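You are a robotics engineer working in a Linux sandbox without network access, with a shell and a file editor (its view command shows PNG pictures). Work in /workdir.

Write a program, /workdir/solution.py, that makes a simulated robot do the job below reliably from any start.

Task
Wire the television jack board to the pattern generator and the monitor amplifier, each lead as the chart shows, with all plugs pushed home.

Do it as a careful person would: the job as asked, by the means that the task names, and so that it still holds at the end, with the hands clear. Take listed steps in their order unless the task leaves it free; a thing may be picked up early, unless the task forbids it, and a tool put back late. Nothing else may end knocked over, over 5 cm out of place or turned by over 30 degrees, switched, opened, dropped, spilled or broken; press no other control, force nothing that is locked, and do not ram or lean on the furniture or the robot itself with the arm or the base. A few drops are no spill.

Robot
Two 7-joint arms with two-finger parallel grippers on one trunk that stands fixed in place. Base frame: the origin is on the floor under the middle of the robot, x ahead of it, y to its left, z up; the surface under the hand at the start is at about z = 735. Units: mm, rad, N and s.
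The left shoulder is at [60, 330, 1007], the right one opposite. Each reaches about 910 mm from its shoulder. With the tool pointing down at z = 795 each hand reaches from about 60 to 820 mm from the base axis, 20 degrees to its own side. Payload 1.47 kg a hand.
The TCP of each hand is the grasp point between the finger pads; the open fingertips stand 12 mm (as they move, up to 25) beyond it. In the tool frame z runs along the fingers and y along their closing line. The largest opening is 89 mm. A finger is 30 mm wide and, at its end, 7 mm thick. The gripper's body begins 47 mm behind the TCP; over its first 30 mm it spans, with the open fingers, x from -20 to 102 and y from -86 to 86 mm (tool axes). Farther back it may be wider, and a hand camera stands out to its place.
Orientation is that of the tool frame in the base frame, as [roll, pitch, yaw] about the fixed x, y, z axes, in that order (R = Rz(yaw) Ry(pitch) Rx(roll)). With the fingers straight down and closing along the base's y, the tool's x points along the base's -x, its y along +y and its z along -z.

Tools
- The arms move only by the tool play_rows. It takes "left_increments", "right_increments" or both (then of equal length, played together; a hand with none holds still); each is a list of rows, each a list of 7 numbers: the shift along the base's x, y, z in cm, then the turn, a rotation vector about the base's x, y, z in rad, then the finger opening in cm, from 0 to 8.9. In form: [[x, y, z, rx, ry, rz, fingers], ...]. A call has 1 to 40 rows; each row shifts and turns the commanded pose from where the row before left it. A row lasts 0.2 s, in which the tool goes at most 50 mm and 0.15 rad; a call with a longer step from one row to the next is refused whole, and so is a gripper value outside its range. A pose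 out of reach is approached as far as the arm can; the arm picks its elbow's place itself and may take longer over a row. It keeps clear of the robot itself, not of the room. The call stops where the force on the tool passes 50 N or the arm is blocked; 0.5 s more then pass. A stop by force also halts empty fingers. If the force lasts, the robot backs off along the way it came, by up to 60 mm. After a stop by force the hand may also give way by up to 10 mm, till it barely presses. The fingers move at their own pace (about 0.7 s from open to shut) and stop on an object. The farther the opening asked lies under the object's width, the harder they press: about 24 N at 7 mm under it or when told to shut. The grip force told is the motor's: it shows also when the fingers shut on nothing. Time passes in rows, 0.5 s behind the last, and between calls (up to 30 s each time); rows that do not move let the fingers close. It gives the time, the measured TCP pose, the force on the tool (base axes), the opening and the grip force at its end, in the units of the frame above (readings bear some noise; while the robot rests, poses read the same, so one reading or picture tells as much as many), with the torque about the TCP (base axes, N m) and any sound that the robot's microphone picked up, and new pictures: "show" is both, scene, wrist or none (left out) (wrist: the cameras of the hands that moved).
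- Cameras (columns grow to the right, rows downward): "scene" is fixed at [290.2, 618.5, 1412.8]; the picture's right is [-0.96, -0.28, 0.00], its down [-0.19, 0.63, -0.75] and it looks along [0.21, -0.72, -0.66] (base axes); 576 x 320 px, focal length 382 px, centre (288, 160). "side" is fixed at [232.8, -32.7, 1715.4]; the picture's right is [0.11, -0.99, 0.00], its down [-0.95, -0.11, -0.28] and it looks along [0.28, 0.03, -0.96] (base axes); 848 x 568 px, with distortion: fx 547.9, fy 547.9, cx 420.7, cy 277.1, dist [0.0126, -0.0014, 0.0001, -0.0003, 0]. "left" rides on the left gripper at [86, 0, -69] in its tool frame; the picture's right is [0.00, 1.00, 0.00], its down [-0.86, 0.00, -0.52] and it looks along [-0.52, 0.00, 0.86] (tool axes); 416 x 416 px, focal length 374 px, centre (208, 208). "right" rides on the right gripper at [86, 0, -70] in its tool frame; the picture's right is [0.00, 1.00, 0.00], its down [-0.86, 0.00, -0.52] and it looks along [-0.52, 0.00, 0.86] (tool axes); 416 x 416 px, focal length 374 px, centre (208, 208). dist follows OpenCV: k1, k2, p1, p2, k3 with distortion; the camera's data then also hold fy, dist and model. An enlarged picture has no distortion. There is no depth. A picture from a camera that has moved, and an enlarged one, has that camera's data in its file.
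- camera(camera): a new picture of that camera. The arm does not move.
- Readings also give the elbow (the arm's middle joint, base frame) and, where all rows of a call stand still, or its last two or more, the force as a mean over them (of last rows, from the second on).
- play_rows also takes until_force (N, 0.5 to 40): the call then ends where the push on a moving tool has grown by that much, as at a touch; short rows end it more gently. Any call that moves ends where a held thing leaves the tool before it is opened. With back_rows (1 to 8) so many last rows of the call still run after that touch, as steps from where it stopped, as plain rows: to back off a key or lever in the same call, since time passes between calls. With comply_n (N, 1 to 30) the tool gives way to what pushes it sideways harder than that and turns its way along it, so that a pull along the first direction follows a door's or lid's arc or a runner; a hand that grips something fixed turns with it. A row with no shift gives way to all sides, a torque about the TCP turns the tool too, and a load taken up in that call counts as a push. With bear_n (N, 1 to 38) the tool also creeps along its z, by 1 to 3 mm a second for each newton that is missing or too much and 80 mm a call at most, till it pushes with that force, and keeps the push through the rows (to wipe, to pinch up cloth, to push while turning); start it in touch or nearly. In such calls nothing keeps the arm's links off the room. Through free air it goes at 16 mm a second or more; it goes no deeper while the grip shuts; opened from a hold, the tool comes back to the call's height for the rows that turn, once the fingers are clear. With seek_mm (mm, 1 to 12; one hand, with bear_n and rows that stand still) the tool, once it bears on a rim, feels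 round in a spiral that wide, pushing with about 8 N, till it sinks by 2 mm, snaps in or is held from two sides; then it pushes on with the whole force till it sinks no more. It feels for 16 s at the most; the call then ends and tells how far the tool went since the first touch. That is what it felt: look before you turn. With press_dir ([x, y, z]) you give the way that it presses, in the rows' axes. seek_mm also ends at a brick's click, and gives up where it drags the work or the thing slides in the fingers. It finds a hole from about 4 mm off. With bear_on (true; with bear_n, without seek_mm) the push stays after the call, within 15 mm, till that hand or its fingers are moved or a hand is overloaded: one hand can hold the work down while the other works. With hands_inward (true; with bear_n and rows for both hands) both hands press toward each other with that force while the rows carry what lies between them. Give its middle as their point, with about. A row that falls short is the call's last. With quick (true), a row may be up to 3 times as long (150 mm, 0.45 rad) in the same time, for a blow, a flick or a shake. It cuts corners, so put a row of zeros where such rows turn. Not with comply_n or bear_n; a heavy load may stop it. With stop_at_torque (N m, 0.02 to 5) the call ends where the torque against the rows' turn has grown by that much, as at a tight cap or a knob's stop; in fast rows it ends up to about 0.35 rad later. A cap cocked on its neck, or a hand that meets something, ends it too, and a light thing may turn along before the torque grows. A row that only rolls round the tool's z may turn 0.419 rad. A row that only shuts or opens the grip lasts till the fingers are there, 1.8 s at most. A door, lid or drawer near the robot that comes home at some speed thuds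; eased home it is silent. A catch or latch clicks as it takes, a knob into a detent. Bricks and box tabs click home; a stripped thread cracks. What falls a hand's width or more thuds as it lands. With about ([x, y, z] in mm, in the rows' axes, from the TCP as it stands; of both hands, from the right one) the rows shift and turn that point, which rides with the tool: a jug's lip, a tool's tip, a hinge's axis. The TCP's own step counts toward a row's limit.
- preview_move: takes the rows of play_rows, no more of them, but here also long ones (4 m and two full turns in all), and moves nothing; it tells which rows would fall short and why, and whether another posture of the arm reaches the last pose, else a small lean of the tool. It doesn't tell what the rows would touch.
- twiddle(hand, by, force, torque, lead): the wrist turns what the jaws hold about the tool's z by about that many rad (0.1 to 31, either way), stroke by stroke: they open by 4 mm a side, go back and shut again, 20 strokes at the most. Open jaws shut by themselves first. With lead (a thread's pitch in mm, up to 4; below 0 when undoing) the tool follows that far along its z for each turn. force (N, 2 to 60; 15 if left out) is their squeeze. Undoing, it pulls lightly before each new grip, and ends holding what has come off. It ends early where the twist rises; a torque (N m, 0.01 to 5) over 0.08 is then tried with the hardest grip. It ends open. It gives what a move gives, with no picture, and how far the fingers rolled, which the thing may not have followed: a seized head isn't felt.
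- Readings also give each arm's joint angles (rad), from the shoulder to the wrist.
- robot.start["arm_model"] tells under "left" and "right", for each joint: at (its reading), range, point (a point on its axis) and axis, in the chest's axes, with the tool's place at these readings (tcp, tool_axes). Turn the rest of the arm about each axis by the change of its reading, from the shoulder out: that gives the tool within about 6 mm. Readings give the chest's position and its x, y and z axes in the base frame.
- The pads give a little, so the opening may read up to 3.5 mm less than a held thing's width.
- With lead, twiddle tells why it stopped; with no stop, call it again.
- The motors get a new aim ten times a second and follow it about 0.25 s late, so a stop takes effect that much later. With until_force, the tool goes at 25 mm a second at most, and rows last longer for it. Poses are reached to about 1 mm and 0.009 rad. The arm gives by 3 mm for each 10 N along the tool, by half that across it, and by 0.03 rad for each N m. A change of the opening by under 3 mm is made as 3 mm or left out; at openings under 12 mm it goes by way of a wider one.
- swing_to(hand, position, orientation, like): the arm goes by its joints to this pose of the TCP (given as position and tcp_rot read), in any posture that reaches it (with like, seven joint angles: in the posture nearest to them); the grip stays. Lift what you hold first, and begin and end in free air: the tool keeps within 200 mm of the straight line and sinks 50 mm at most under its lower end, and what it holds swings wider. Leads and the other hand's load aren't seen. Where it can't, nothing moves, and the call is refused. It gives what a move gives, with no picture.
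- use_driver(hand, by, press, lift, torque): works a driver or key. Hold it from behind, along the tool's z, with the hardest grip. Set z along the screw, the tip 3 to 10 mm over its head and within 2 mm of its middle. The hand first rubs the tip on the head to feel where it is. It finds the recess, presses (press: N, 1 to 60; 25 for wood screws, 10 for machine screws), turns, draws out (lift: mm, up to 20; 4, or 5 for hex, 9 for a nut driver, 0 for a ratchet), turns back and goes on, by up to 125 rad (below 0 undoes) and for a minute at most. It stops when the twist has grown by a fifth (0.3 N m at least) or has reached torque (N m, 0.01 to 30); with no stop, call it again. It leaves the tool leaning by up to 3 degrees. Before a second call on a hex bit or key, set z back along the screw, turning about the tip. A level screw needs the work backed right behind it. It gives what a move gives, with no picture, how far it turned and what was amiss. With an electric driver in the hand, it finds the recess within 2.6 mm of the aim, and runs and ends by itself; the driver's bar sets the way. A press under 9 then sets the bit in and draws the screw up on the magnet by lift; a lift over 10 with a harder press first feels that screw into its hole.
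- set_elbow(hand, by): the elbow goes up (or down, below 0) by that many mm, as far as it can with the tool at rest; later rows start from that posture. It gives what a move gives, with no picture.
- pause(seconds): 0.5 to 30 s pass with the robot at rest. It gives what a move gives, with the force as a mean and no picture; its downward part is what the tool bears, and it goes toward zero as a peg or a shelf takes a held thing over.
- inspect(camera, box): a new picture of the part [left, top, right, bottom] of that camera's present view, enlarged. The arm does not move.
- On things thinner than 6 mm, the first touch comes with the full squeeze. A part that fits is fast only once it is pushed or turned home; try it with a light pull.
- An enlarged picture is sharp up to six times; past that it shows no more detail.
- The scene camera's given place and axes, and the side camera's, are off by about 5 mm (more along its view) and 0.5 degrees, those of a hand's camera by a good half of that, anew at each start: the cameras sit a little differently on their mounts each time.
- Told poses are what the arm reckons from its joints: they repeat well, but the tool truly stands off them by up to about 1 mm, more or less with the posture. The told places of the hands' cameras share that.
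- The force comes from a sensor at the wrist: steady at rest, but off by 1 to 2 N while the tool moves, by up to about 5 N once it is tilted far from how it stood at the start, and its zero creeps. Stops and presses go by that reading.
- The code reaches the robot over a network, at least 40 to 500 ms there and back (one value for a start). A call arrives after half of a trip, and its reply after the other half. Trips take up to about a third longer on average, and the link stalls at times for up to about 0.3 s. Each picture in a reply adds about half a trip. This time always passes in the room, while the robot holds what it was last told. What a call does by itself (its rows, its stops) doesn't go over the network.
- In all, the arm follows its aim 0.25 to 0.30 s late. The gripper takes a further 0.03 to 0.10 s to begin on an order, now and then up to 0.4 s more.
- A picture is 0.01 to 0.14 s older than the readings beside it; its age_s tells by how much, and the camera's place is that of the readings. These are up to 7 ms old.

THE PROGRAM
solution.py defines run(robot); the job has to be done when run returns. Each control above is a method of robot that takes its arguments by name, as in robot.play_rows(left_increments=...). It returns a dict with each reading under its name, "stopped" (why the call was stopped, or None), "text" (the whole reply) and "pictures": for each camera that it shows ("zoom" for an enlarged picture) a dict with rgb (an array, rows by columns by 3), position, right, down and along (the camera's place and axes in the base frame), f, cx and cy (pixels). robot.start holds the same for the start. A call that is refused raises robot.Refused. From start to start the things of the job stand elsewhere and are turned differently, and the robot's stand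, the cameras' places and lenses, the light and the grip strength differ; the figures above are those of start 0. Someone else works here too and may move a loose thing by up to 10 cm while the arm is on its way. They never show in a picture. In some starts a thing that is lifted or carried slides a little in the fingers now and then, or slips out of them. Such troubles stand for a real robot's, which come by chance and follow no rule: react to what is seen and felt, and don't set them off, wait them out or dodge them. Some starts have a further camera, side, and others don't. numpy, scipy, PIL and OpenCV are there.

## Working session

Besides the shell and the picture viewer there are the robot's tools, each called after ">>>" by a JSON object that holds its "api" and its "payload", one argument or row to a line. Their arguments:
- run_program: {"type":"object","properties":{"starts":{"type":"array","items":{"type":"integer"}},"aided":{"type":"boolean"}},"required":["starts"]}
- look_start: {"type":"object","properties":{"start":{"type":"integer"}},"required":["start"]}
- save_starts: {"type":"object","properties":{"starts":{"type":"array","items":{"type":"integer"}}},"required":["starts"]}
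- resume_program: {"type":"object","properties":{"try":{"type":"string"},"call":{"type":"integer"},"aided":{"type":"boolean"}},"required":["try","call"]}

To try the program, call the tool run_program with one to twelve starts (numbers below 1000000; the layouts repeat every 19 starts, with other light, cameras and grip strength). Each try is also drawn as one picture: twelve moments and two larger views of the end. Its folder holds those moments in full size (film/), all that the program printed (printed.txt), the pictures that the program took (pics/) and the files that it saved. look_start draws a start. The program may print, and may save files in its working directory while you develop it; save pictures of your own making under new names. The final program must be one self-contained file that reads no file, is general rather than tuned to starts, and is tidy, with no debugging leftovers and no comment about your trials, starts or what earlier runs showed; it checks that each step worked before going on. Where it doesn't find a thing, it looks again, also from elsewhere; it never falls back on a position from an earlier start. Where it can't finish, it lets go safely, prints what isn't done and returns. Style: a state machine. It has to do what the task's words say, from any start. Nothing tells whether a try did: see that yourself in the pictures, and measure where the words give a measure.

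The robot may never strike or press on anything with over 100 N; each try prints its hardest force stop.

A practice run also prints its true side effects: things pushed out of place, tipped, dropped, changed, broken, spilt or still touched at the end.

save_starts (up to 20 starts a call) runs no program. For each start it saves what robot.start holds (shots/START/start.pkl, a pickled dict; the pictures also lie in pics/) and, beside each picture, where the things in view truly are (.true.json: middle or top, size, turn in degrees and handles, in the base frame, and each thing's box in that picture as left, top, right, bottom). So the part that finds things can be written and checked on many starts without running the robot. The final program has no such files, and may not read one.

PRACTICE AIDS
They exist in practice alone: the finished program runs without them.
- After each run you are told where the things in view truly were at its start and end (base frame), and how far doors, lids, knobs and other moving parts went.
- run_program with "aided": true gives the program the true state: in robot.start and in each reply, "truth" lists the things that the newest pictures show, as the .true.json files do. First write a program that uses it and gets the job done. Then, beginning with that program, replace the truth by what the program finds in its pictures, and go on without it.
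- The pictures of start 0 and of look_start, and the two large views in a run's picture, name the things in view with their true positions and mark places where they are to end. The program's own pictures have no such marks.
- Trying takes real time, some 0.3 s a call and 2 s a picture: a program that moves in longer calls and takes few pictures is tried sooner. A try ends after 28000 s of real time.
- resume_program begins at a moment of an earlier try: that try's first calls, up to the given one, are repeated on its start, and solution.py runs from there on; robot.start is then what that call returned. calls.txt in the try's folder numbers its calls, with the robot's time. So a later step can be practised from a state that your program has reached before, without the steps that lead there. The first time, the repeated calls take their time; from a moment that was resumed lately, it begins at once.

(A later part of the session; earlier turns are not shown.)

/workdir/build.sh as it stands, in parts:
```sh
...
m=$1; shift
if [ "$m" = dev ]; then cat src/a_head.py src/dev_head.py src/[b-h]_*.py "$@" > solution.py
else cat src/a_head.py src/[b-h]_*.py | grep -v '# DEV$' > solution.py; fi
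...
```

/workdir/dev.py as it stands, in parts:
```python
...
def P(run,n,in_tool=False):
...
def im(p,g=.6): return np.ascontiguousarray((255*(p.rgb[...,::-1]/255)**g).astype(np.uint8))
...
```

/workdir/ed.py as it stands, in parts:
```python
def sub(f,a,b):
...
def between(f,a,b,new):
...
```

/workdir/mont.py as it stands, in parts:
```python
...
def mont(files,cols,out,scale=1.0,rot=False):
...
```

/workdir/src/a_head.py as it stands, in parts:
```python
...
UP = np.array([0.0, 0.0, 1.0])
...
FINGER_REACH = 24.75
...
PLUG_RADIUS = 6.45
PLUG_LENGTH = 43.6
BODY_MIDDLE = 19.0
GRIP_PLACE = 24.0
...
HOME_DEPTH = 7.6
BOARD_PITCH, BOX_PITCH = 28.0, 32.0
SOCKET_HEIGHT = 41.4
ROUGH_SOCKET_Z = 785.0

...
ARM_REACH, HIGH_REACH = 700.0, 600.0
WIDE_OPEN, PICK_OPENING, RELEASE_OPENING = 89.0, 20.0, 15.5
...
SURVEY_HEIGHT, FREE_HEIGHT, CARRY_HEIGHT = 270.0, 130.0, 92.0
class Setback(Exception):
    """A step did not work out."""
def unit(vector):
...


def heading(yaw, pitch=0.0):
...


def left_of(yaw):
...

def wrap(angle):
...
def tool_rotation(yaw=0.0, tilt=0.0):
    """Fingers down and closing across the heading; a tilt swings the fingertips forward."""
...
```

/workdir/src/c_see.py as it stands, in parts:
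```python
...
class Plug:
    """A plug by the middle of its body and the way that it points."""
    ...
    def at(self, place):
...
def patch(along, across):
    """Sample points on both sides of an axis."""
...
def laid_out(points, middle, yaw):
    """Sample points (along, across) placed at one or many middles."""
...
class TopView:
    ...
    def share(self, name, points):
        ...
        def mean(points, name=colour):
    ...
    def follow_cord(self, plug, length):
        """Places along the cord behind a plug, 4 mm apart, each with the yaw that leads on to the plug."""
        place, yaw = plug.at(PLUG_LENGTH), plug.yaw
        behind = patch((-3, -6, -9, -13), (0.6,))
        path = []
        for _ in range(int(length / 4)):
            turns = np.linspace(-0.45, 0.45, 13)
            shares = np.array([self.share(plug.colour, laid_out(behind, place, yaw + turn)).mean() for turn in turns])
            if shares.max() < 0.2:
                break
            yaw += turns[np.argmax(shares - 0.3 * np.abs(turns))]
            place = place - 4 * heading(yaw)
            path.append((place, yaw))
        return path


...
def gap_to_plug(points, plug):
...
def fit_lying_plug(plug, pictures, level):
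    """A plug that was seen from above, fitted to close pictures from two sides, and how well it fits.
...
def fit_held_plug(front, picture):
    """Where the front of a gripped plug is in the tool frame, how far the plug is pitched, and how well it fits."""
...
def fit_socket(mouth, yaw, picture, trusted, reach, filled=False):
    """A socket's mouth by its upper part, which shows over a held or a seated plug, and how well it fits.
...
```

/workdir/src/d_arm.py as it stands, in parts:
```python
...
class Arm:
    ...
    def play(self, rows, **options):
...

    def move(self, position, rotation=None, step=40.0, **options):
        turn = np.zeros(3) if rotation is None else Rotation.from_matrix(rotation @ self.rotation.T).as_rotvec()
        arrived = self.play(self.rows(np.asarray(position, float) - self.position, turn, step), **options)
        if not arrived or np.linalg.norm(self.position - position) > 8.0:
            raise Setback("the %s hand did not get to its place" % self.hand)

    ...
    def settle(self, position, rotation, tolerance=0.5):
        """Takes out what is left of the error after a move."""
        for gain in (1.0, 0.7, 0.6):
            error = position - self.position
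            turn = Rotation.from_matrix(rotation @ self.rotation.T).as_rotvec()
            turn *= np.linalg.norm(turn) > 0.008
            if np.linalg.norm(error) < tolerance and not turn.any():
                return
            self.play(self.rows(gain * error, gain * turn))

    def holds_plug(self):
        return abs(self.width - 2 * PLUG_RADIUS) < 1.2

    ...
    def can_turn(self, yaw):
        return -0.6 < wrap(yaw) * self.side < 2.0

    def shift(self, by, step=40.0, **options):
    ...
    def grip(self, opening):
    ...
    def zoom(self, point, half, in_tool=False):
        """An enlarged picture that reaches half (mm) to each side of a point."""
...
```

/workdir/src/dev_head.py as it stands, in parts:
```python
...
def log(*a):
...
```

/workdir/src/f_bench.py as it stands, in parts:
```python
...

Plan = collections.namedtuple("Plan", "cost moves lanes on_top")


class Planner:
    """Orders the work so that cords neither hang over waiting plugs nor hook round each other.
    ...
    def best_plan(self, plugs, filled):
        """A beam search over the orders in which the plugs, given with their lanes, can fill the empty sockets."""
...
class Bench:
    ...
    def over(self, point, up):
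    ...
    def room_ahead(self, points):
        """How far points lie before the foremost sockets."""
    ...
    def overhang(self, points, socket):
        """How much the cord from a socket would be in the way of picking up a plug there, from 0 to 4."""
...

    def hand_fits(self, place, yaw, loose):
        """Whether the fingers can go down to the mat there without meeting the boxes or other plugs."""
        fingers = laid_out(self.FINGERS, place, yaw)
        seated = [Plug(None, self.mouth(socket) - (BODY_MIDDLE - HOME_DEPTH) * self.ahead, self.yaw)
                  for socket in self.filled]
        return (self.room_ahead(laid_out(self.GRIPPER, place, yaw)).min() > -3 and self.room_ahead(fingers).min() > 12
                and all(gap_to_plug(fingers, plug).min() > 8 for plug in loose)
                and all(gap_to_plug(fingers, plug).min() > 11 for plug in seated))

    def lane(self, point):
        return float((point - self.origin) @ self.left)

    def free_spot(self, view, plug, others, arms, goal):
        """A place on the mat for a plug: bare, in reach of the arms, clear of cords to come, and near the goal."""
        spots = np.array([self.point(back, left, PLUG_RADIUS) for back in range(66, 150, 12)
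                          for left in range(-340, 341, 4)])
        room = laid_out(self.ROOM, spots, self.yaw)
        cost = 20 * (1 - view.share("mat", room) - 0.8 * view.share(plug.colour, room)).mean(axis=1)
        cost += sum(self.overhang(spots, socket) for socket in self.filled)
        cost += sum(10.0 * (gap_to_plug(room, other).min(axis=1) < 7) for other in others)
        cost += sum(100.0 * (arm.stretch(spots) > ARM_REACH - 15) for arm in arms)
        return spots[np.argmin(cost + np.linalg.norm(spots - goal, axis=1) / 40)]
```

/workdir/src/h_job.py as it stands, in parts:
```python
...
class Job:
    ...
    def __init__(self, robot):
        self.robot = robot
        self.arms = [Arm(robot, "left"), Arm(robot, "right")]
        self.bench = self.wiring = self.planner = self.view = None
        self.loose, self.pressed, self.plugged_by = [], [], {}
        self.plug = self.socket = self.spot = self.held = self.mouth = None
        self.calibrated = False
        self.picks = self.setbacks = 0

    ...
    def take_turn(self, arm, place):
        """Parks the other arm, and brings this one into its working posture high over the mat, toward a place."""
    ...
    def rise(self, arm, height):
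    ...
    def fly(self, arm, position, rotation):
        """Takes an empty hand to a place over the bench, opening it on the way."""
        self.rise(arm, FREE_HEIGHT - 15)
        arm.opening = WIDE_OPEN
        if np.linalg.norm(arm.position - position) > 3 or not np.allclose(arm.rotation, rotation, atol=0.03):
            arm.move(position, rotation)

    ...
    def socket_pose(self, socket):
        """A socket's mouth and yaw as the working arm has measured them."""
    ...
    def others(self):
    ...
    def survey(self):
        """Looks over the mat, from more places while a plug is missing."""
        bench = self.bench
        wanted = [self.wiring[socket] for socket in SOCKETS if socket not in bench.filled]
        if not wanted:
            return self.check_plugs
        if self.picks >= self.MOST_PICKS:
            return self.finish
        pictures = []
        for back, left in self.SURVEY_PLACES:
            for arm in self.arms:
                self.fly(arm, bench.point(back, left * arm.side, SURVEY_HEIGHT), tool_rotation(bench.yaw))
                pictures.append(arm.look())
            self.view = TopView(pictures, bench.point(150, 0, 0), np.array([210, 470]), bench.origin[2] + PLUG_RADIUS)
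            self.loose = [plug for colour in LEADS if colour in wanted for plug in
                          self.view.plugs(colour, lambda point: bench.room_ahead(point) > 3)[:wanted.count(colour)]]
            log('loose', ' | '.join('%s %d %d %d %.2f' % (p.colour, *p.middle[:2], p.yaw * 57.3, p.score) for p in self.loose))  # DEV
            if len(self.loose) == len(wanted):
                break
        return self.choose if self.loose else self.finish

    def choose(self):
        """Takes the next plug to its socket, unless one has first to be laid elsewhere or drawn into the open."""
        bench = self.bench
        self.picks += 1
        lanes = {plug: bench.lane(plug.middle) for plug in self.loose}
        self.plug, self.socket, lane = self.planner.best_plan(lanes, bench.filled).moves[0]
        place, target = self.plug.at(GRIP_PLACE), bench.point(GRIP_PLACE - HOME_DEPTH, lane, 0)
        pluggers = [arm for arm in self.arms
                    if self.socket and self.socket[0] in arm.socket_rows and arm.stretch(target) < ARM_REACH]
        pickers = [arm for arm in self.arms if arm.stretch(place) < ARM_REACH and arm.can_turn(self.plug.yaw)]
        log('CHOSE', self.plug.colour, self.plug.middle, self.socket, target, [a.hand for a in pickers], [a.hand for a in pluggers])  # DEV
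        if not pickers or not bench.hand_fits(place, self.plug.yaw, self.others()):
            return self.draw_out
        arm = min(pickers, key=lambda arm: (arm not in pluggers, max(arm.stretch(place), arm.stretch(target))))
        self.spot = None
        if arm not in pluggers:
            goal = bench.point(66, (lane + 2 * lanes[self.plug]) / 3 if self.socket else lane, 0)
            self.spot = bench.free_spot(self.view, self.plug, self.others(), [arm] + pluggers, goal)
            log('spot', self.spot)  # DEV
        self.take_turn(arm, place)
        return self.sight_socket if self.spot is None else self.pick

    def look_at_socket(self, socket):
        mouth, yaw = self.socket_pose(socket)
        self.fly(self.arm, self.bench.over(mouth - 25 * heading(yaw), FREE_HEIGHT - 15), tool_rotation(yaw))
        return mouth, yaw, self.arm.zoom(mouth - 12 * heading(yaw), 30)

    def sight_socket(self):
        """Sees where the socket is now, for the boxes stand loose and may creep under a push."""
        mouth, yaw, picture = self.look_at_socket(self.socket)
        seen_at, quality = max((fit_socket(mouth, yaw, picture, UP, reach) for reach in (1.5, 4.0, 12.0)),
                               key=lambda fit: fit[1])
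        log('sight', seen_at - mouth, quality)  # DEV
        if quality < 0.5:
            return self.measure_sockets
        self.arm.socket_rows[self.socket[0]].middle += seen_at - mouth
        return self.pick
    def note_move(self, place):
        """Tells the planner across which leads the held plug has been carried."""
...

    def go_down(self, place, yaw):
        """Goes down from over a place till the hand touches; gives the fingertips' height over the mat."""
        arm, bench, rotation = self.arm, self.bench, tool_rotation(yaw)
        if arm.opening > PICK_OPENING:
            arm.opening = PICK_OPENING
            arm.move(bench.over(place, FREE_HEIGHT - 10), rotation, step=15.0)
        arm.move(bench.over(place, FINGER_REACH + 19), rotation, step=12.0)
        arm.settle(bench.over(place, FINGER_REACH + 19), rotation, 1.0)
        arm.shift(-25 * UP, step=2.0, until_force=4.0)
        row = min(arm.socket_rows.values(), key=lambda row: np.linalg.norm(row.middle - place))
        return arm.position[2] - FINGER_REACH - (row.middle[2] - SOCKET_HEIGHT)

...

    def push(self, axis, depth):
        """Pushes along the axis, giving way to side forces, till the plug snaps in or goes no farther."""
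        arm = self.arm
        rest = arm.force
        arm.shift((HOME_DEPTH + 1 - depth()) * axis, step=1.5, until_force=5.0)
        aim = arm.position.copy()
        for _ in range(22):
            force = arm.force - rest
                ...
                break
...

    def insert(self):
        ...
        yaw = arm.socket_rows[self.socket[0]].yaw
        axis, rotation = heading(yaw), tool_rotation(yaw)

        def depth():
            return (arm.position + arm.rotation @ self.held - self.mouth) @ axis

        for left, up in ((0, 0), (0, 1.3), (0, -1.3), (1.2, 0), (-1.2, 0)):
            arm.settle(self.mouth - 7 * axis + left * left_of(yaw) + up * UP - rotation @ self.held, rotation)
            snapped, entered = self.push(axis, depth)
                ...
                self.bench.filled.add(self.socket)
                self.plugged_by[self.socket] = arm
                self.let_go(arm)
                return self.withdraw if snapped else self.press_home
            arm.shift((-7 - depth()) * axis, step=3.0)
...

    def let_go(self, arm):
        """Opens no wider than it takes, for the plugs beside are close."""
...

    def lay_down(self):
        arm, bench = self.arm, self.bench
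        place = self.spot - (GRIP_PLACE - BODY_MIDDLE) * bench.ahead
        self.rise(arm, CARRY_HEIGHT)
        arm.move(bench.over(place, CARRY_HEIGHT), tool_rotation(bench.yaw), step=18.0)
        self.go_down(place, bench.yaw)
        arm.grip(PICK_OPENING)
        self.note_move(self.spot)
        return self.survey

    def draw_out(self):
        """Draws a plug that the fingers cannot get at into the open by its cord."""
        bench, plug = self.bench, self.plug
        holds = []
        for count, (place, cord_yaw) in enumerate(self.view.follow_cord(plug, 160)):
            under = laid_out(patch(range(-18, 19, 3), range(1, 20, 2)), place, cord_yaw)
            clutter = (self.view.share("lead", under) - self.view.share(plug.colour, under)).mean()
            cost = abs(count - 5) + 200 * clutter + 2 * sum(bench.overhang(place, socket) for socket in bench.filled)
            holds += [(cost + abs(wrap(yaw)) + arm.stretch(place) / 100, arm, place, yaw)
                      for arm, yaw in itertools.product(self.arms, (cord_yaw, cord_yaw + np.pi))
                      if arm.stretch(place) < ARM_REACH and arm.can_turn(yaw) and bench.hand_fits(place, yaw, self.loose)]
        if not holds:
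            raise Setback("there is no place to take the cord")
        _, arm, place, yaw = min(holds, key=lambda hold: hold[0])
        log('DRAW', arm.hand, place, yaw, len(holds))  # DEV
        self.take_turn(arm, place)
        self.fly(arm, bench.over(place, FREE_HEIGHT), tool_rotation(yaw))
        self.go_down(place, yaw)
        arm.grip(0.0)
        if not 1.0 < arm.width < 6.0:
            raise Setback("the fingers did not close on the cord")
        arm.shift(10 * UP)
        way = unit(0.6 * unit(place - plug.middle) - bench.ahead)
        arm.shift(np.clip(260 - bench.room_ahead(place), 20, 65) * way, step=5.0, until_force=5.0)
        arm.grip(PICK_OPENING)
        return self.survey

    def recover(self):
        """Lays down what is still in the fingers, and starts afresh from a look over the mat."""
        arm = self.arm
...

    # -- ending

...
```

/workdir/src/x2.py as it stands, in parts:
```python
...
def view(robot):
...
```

View /workdir/v/a.png

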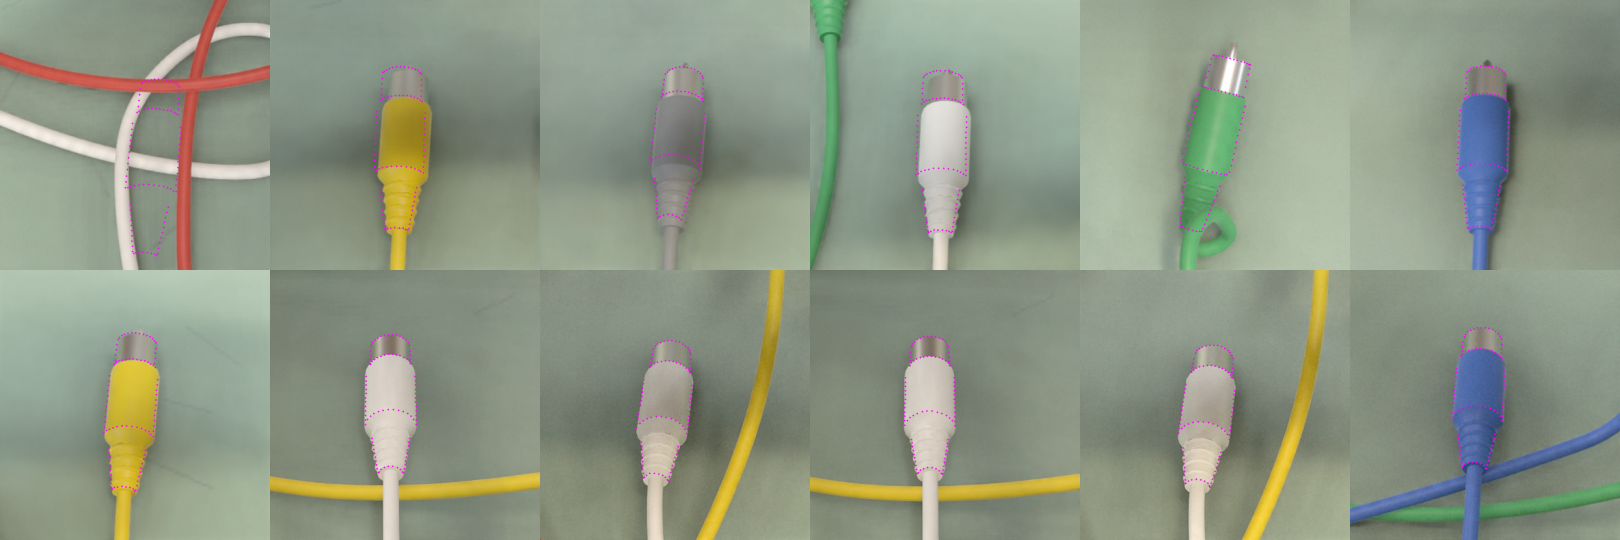

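```bash
cd /workdir && python3 - <<'E'
from ed import *
sub('a_head.py','SOCKET_HEIGHT = 41.4\n','SOCKET_HEIGHT, LYING_HEIGHT = 41.4, 5.8\n')
sub('c_see.py','''        """Places along the cord behind a plug, 4 mm apart, each with the yaw that leads on to the plug."""
        place, yaw = plug.at(PLUG_LENGTH), plug.yaw
        behind = patch((-3, -6, -9, -13), (0.6,))
        path = []
        for _ in range(int(length / 4)):
            turns = np.linspace(-0.45, 0.45, 13)
            shares = np.array([self.share(plug.colour, laid_out(behind, place, yaw + turn)).mean() for turn in turns])
            if shares.max() < 0.2:
                break
            yaw += turns[np.argmax(shares - 0.3 * np.abs(turns))]
            place = place - 4 * heading(yaw)
            path.append((place, yaw))
        return path
''','''        """Goes along the cord behind a plug; yields how far it is, the point, and the yaw that leads to the plug."""
        point, yaw = plug.at(PLUG_LENGTH), plug.yaw
        behind, turns = patch((-3, -6, -9, -13), (0.6,)), np.linspace(-0.45, 0.45, 13)
        for place in np.arange(PLUG_LENGTH + 4, length, 4):
            shares = np.array([self.share(plug.colour, laid_out(behind, point, yaw + turn)).mean() for turn in turns])
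            if shares.max() < 0.2:
                return
            yaw += turns[np.argmax(shares - 0.3 * np.abs(turns))]
            point = point - 4 * heading(yaw)
            yield place, point, yaw

    def clutter(self, point, yaw, across):
        """The share of leads in strips of a finger's width on both sides of a point."""
        return self.share("lead", laid_out(patch(range(-16, 17, 2), across), point, yaw)).mean()
''')
sub('f_bench.py','''Plan = collections.namedtuple("Plan", "cost moves lanes on_top")
''','''Plan = collections.namedtuple("Plan", "cost moves lanes on_top")
# A way to take a lead: how far behind the plug's front, and whether the hand faces the other way than the plug.
Hold = collections.namedtuple("Hold", "arm place backward point yaw cost")
''')
between('f_bench.py','    def hand_fits','    def lane(','''    def hand_fits(self, point, yaw):
        """Whether the hand can go down to the mat there without meeting the boxes or the plugs that are in."""
        fingers, gripper = laid_out(self.FINGERS, point, yaw), laid_out(self.GRIPPER, point, yaw)
        seated = [Plug(None, self.mouth(socket) - (BODY_MIDDLE - HOME_DEPTH) * self.ahead, self.yaw)
                  for socket in self.filled]
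        return (self.room_ahead(gripper).min() > -3 and self.room_ahead(fingers).min() > 12
                and all(gap_to_plug(fingers, plug).min() > 11 for plug in seated))

    def holds(self, view, plug, others, arms):
        """Yields the ways to take a plug: as it is needed for plugging, elsewhere on its body, or by its cord."""
        body = [(place, plug.at(place), plug.yaw) for place in (GRIP_PLACE, 6.0, 15.0, 31.0, 38.0)]
        for place, point, yaw in body + list(view.follow_cord(plug, 220))[4::3]:
            fingers = laid_out(self.FINGERS, point, yaw)
            cost = abs(place - GRIP_PLACE) / 50 + 6 * sum(gap_to_plug(fingers, other).min() < 7 for other in others)
            if place > PLUG_LENGTH:
                cost += 3 + 100 * view.clutter(point, yaw, range(3, 16, 2))
            for arm, backward in itertools.product(arms, (False, True)):
                hand_yaw = wrap(yaw + np.pi * backward)
                if arm.stretch(point) < ARM_REACH and arm.can_turn(hand_yaw) and self.hand_fits(point, hand_yaw):
                    yield Hold(arm, place, backward, point, hand_yaw, cost + 1.5 * (place != GRIP_PLACE) + 2 * backward)

''')
between('f_bench.py','    def free_spot',None,'''    def free_spot(self, view, plug, others, arms, goal, backward):
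        """A place on the mat for a plug: bare, in reach of the arms, clear of cords to come, and near the goal."""
        spots = np.array([self.point(back, left, LYING_HEIGHT) for back in range(126 if backward else 66, 200, 12)
                          for left in range(-340, 341, 4)])
        room = laid_out(self.ROOM, spots, self.yaw)
        cost = 20 * (1 - view.share("mat", room) - 0.8 * view.share(plug.colour, room)).mean(axis=1)
        cost += sum(self.overhang(spots, socket) for socket in self.filled)
        cost += sum(10.0 * (gap_to_plug(room, other).min(axis=1) < 7) for other in others)
        cost += sum(100.0 * (arm.stretch(spots) > ARM_REACH - 15) for arm in arms)
        return spots[np.argmin(cost + np.linalg.norm(spots - goal, axis=1) / 40)]
''')
sub('d_arm.py','''        turn = np.zeros(3) if rotation is None else Rotation.from_matrix(rotation @ self.rotation.T).as_rotvec()
        arrived = self.play(self.rows(np.asarray(position, float) - self.position, turn, step), **options)
        if not arrived or np.linalg.norm(self.position - position) > 8.0:
''','''        """Goes straight to a pose and comes to rest there, so that a picture may follow."""
        rotation = self.rotation if rotation is None else rotation
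        rows = self.rows(position - self.position, self.turn_to(rotation), step) + 2 * self.rows(np.zeros(3))
        if not self.play(rows, **options) or not self.is_at(position, rotation, 8.0):
''')
sub('d_arm.py','''    def move(self''','''    def turn_to(self, rotation):
        return Rotation.from_matrix(rotation @ self.rotation.T).as_rotvec()

    def is_at(self, position, rotation, tolerance):
        return max(np.linalg.norm(position - self.position), 70 * np.linalg.norm(self.turn_to(rotation))) < tolerance

    def move(self''')
sub('d_arm.py','''            error = position - self.position
            turn = Rotation.from_matrix(rotation @ self.rotation.T).as_rotvec()
''','''            error, turn = position - self.position, self.turn_to(rotation)
''')
sub('d_arm.py','return abs(self.width - 2 * PLUG_RADIUS) < 1.2','return -3.0 < self.width - 2 * PLUG_RADIUS < 1.2')
sub('d_arm.py','self.side < 2.0','self.side < 2.56')
sub('h_job.py','if np.linalg.norm(arm.position - position) > 3 or not np.allclose(arm.rotation, rotation, atol=0.03):','if not arm.is_at(position, rotation, 3.0):')
sub('h_job.py','''        self.plug = self.socket = self.spot = self.held = self.mouth = None
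''','''        self.plug = self.socket = self.hold = self.spot = self.held = self.mouth = None
        self.held_pitch = 0.0
        self.tries = collections.Counter()
''')
between('h_job.py','    def choose(self)','    def look_at_socket','''    def choose(self):
        """Settles which plug is next and how to take it; unless it can go straight in, also where to lay it."""
        bench = self.bench
        self.picks += 1
        lanes = {plug: bench.lane(plug.middle) for plug in self.loose}
        for self.plug, self.socket, lane in self.planner.best_plan(lanes, bench.filled).moves:
            holds = list(bench.holds(self.view, self.plug, self.others(), self.arms))
            if holds:
                break
        else:
            return self.finish
        target = bench.point(GRIP_PLACE - HOME_DEPTH, lane, 0)
        pluggers = [arm for arm in self.arms
                    if self.socket and self.socket[0] in arm.socket_rows and arm.stretch(target) < ARM_REACH]

        def cost(hold):
            stretch = max(hold.arm.stretch(hold.point), hold.arm.stretch(target))
            tries = self.tries[self.plug.colour, hold[:3]]
            return hold.cost + (hold.arm not in pluggers) + stretch / 1000 + 0.6 * tries ** 2

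        hold = self.hold = min(holds, key=cost)
        self.tries[self.plug.colour, hold[:3]] += 1
        log('CHOSE', self.plug.colour, self.plug.middle, self.socket, target, hold.arm.hand, hold[1:3], '%.2f' % hold.cost, [a.hand for a in pluggers])  # DEV
        self.take_turn(hold.arm, hold.point)
        if hold.place > PLUG_LENGTH:
            return self.draw_out
        if hold.arm in pluggers and hold.place == GRIP_PLACE and not hold.backward:
            self.spot = None
            return self.sight_socket
        goal = bench.point(66, (lane + 2 * lanes[self.plug]) / 3 if self.socket else lane, 0)
        takers = sorted(pluggers, key=lambda arm: arm is not hold.arm)[:1]
        self.spot = bench.free_spot(self.view, self.plug, self.others(), [hold.arm] + takers, goal, hold.backward)
        log('spot', self.spot)  # DEV
        return self.pick

''')
between('h_job.py','    def go_down(self','    def push(self','''    def mat_level(self, point):
        row = min(self.arm.socket_rows.values(), key=lambda row: np.linalg.norm(row.middle - point))
        return row.middle[2] - SOCKET_HEIGHT

    def go_down(self, point, rotation):
        """Lowers the fingers round a point, or till they touch something; gives how far they stay short."""
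        arm = self.arm
        target = point - (FINGER_REACH - LYING_HEIGHT) * rotation[:, 2]
        arm.opening = min(arm.opening, PICK_OPENING)
        arm.move(np.append(target[:2], arm.position[2]), rotation, step=18.0)
        arm.move(target + 19 * UP, rotation, step=12.0)
        arm.settle(target + 19 * UP, rotation, 1.0)
        arm.shift(-22 * UP, step=2.0, until_force=4.0)
        return arm.position[2] - target[2]

    def pick(self):
        arm, bench, plug, hold = self.arm, self.bench, self.plug, self.hold
        inward = unit(bench.over(arm.shoulder, 0) - bench.over(plug.middle, 0))
        pictures = []
        for side in (1, -1):
            place = plug.middle + 10 * inward + 30 * side * np.cross(UP, inward)
            self.fly(arm, bench.over(place, FREE_HEIGHT), tool_rotation(hold.yaw))
            pictures.append(arm.zoom(plug.middle, 44))
        plug, quality = fit_lying_plug(plug, pictures, self.mat_level(plug.middle) + LYING_HEIGHT)
        log('turn', arm.reply.get(arm.hand + " joints allow a turn about the tool's z of"), arm.reply[arm.hand + '_joint angles'])  # DEV
        log('lying', plug.middle, plug.middle - self.plug.middle, plug.yaw * 57.3, plug.pitch * 57.3, quality)  # DEV
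        if quality < 0.5:
            raise Setback("the plug is not where it was seen")
        yaw, tilt = plug.yaw, np.clip(plug.pitch, -0.3, 0.3) * (abs(plug.pitch) > 0.06)
        if hold.backward:
            yaw, tilt = yaw + np.pi, -tilt
        short = self.go_down(plug.at(hold.place), tool_rotation(yaw, tilt))
        log('touch', short)  # DEV
        if short > 4.2:
            raise Setback("something lies under the fingers")
        if short < 1.5:
            arm.shift(1.0 * UP)
        arm.grip(0.0)
        if not arm.holds_plug():
            raise Setback("the fingers did not close on the plug")
        self.held = arm.rotation.T @ (plug.at(0.0) - arm.position) * [1, 0, 1]
        retreat = 36 - bench.room_ahead(plug.at(0.0))
        if retreat > 0:
            arm.shift(8 * UP - (retreat + 6) * bench.ahead, step=10.0)
        self.rise(arm, CARRY_HEIGHT)
        return self.carry if self.spot is None else self.lay_down

    def check_hold(self):
        """Looks at the plug in the fingers, and keeps up with small shifts of it."""
        if not self.arm.holds_plug():
            raise Setback("the plug slipped out")
        front, pitch, quality = fit_held_plug(self.held, self.arm.zoom([-3, 0, 17], 24, in_tool=True))
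        if quality < 0.4 or abs(pitch) > 0.14 or np.linalg.norm(front - self.held) > 2.5:
            raise Setback("the plug slid in the fingers")
        self.held, self.held_pitch = front, pitch * (abs(pitch) > 0.035)

    def pose_for(self, front, yaw):
        """The hand's pose that brings the held plug, level, to a place."""
        rotation = tool_rotation(yaw, -self.held_pitch)
        return front - rotation @ self.held, rotation

    def carry(self):
        """Brings the plug to just before its socket, and lines it up with what the camera sees there."""
        arm, bench = self.arm, self.bench
        mouth, yaw = self.socket_pose(self.socket)
        self.check_hold()
        for gap in (50.0, 9.0):
            position, rotation = self.pose_for(mouth - gap * heading(yaw), yaw)
            arm.move(bench.over(position, CARRY_HEIGHT), rotation, step=18.0)
        self.check_hold()
        arm.move(*self.pose_for(mouth - 9.0 * heading(yaw), yaw), step=5.0, until_force=8.0)
        self.check_hold()
        self.mouth, quality = fit_socket(mouth, yaw, arm.zoom(mouth, 13), heading(yaw), 2.5)
        log('ahead', self.mouth - mouth, quality)  # DEV
        if quality < 0.5:
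            raise Setback("the socket is not in plain view")
        return self.insert

''')
sub('h_job.py','''        axis, rotation = heading(yaw), tool_rotation(yaw)

        def depth''','''        axis = heading(yaw)

        def depth''')
sub('h_job.py','arm.settle(self.mouth - 7 * axis + left * left_of(yaw) + up * UP - rotation @ self.held, rotation)','arm.settle(*self.pose_for(self.mouth - 7 * axis + left * left_of(yaw) + up * UP, yaw))')
sub('h_job.py','''                self.plugged_by[self.socket] = arm
''','''                self.plugged_by[self.socket] = arm
                self.tries.clear()
''')
between('h_job.py','    def lay_down(self','    # -- ending','''    def lay_down(self):
        """Lays the held plug on the chosen spot, pointing at the sockets as far as the wrist allows."""
        arm, bench, hold = self.arm, self.bench, self.hold
        yaw = arm.side * min(2.9, arm.side * hold.yaw + 2.8) if hold.backward else bench.yaw
        self.rise(arm, CARRY_HEIGHT)
        self.go_down(self.spot + (BODY_MIDDLE - hold.place) * bench.ahead, tool_rotation(yaw))
        arm.grip(PICK_OPENING)
        self.note_move(self.spot)
        return self.survey

    def draw_out(self):
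        """Draws a plug that the fingers cannot get at into the open by its cord."""
        arm, bench, hold = self.arm, self.bench, self.hold
        log('DRAW', arm.hand, hold.point, hold.yaw)  # DEV
        self.fly(arm, bench.over(hold.point, FREE_HEIGHT), tool_rotation(hold.yaw))
        self.go_down(hold.point, tool_rotation(hold.yaw))
        arm.grip(0.0)
        if not 1.0 < arm.width < 4.5:
            raise Setback("the fingers did not close on the cord alone")
        arm.shift(10 * UP, step=2.0, until_force=6.0)
        way = unit(0.6 * unit(hold.point - self.plug.middle) - bench.ahead)
        arm.shift(np.clip(240 - bench.room_ahead(hold.point), 0, 50) * way, step=1.3, until_force=3.0)
        arm.grip(PICK_OPENING)
        return self.survey

    def recover(self):
        """Lays down what is still in the fingers, and starts afresh from a look over the mat."""
        arm = self.arm
        if self.view is None:
            return self.find_sockets
        if self.held is not None and arm.width > 2.5:
            self.spot = self.bench.free_spot(self.view, self.plug, self.others(), [arm], arm.position, self.hold.backward)
            return self.lay_down
        self.held = None
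        if arm.opening < RELEASE_OPENING:
            self.let_go(arm)
        return self.survey

''')
sub('h_job.py','bench.origin[2] + PLUG_RADIUS)','bench.origin[2] + LYING_HEIGHT)')
E
./build.sh dev src/x4.py; grep -n -E "JUDGE|^loose" runs/014_start14/log.txt | tail -4 | cut -c1-200; python3 - <<'E'
from dev import *
import glob
def last(r,k): return int(sorted(glob.glob('runs/%s/p*.pkl'%r))[-k][-7:-4])
mont([im(P('014_start16',75)),im(P('014_start14',last('014_start14',1))),im(P('014_start14',last('014_start14',2))),im(P('014_start12',last('014_start12',2)))],4,'v/a.png',1.0,True)
E
grep -n -B1 -A1 pop runs/014_start1[46]/log.txt | sed 's/T \[[^]]*\]//; s/  */ /g; s/stopped in.*{/{/' | cut -c14-150 | head -30
```

```text
1669:loose 
1674:loose white 301 -90 168 0.99
1696:loose white 459 -117 -144 0.64
1718:loose white 459 -116 -144 0.64
t14/log.txt-1354-l t=1520.9 [519.4 -2.9 780.8] [50.7 0. -0.3] F [ 1.2 -0.1 0.8] w 3.50 28.30 
t14/log.txt:1355:l t=1522.6 [512. -5.4 781.8] [50.6 0.1 -0.2] F [ 0.9 -0.7 0.9] w 3.50 28.10 {'heard': 'pop'}
t14/log.txt-1356-l t=1524.2 [513.8 -5. 781.5] [50.7 -0. -0.3] F [ 1.3 -0.1 1.1] w 19.50 0.00 

t14/log.txt-1569-r t=1817.5 [538.4 -99.4 784. ] [19.7 0.2 -0.1] F [ 0.9 0.1 -0.1] w 2.00 28.00 
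t14/log.txt:1570:r t=1819.0 [536.1 -99.5 784.6] [19.6 -0.1 -0.2] F [-0.4 0.3 0.2] w 2.00 28.20 {'heard': 'pop'}
t14/log.txt-1571-r t=1820.6 [536.3 -99.6 784.7] [19.6 -0.1 -0.2] F [-0.2 0.3 0.2] w 19.90 0.10 

t14/log.txt-1633-r t=1916.0 [546.3 -83.9 781.8] [11.5 -0.1 0.1] F [-1.9 -0.1 -0.2] w 2.30 27.90 
t14/log.txt:1634:r t=1917.8 [541.7 -83.3 783.1] [11.4 -0.4 0.2] F [-0.3 0.3 0. ] w 2.30 27.40 {'heard': 'pop'}
t14/log.txt-1635-r t=1919.4 [542. -83.2 782.4] [11.4 -0.4 0.1] F [0. 0.3 0.3] w 19.50 0.10 

t16/log.txt-1394-r t=1236.8 [ 617.4 -208.8 772.1] [-31.5 0.1 0.2] F [1.7 1.2 0. ] w 2.60 27.80 
t16/log.txt:1395:r t=1237.7 [ 615.6 -210.7 780.8] [-31.7 0.1 0.2] F [-2.1 -0.6 -0.1] w 2.60 28.50 {'heard': 'pop'}
t16/log.txt-1396-r t=1241.0 [ 552.3 -196.5 781.2] [-31.7 0.1 0.2] F [-0.6 -1.1 -0.2] w 2.60 27.70 

t16/log.txt-1826- depth 7.9 [-24.4 -1.1 4.1]
t16/log.txt:1827:r t=1582.5 [ 666.6 -212.5 808. ] [-0.1 0.2 0. ] F [-6.4 -2.3 -0.4] w 13.20 28.50 {'heard': 'pop'}
t16/log.txt-1828-INSERTED ('MONITOR', 'R') True True (0, 0) [ 6.13 0.15 -0.68] [-6.4 -2.3 -0.4]

t16/log.txt-1837-== survey
t16/log.txt:1838:r t=1591.1 [ 505.9 -174.5 1024. ] [ 0.2 -1.1 -0.5] F [-1. -1.2 -0.1] w 88.80 0.00 {'heard': 'pop'}
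t16/log.txt-1839-SETBACK the right hand did not get to its place
```

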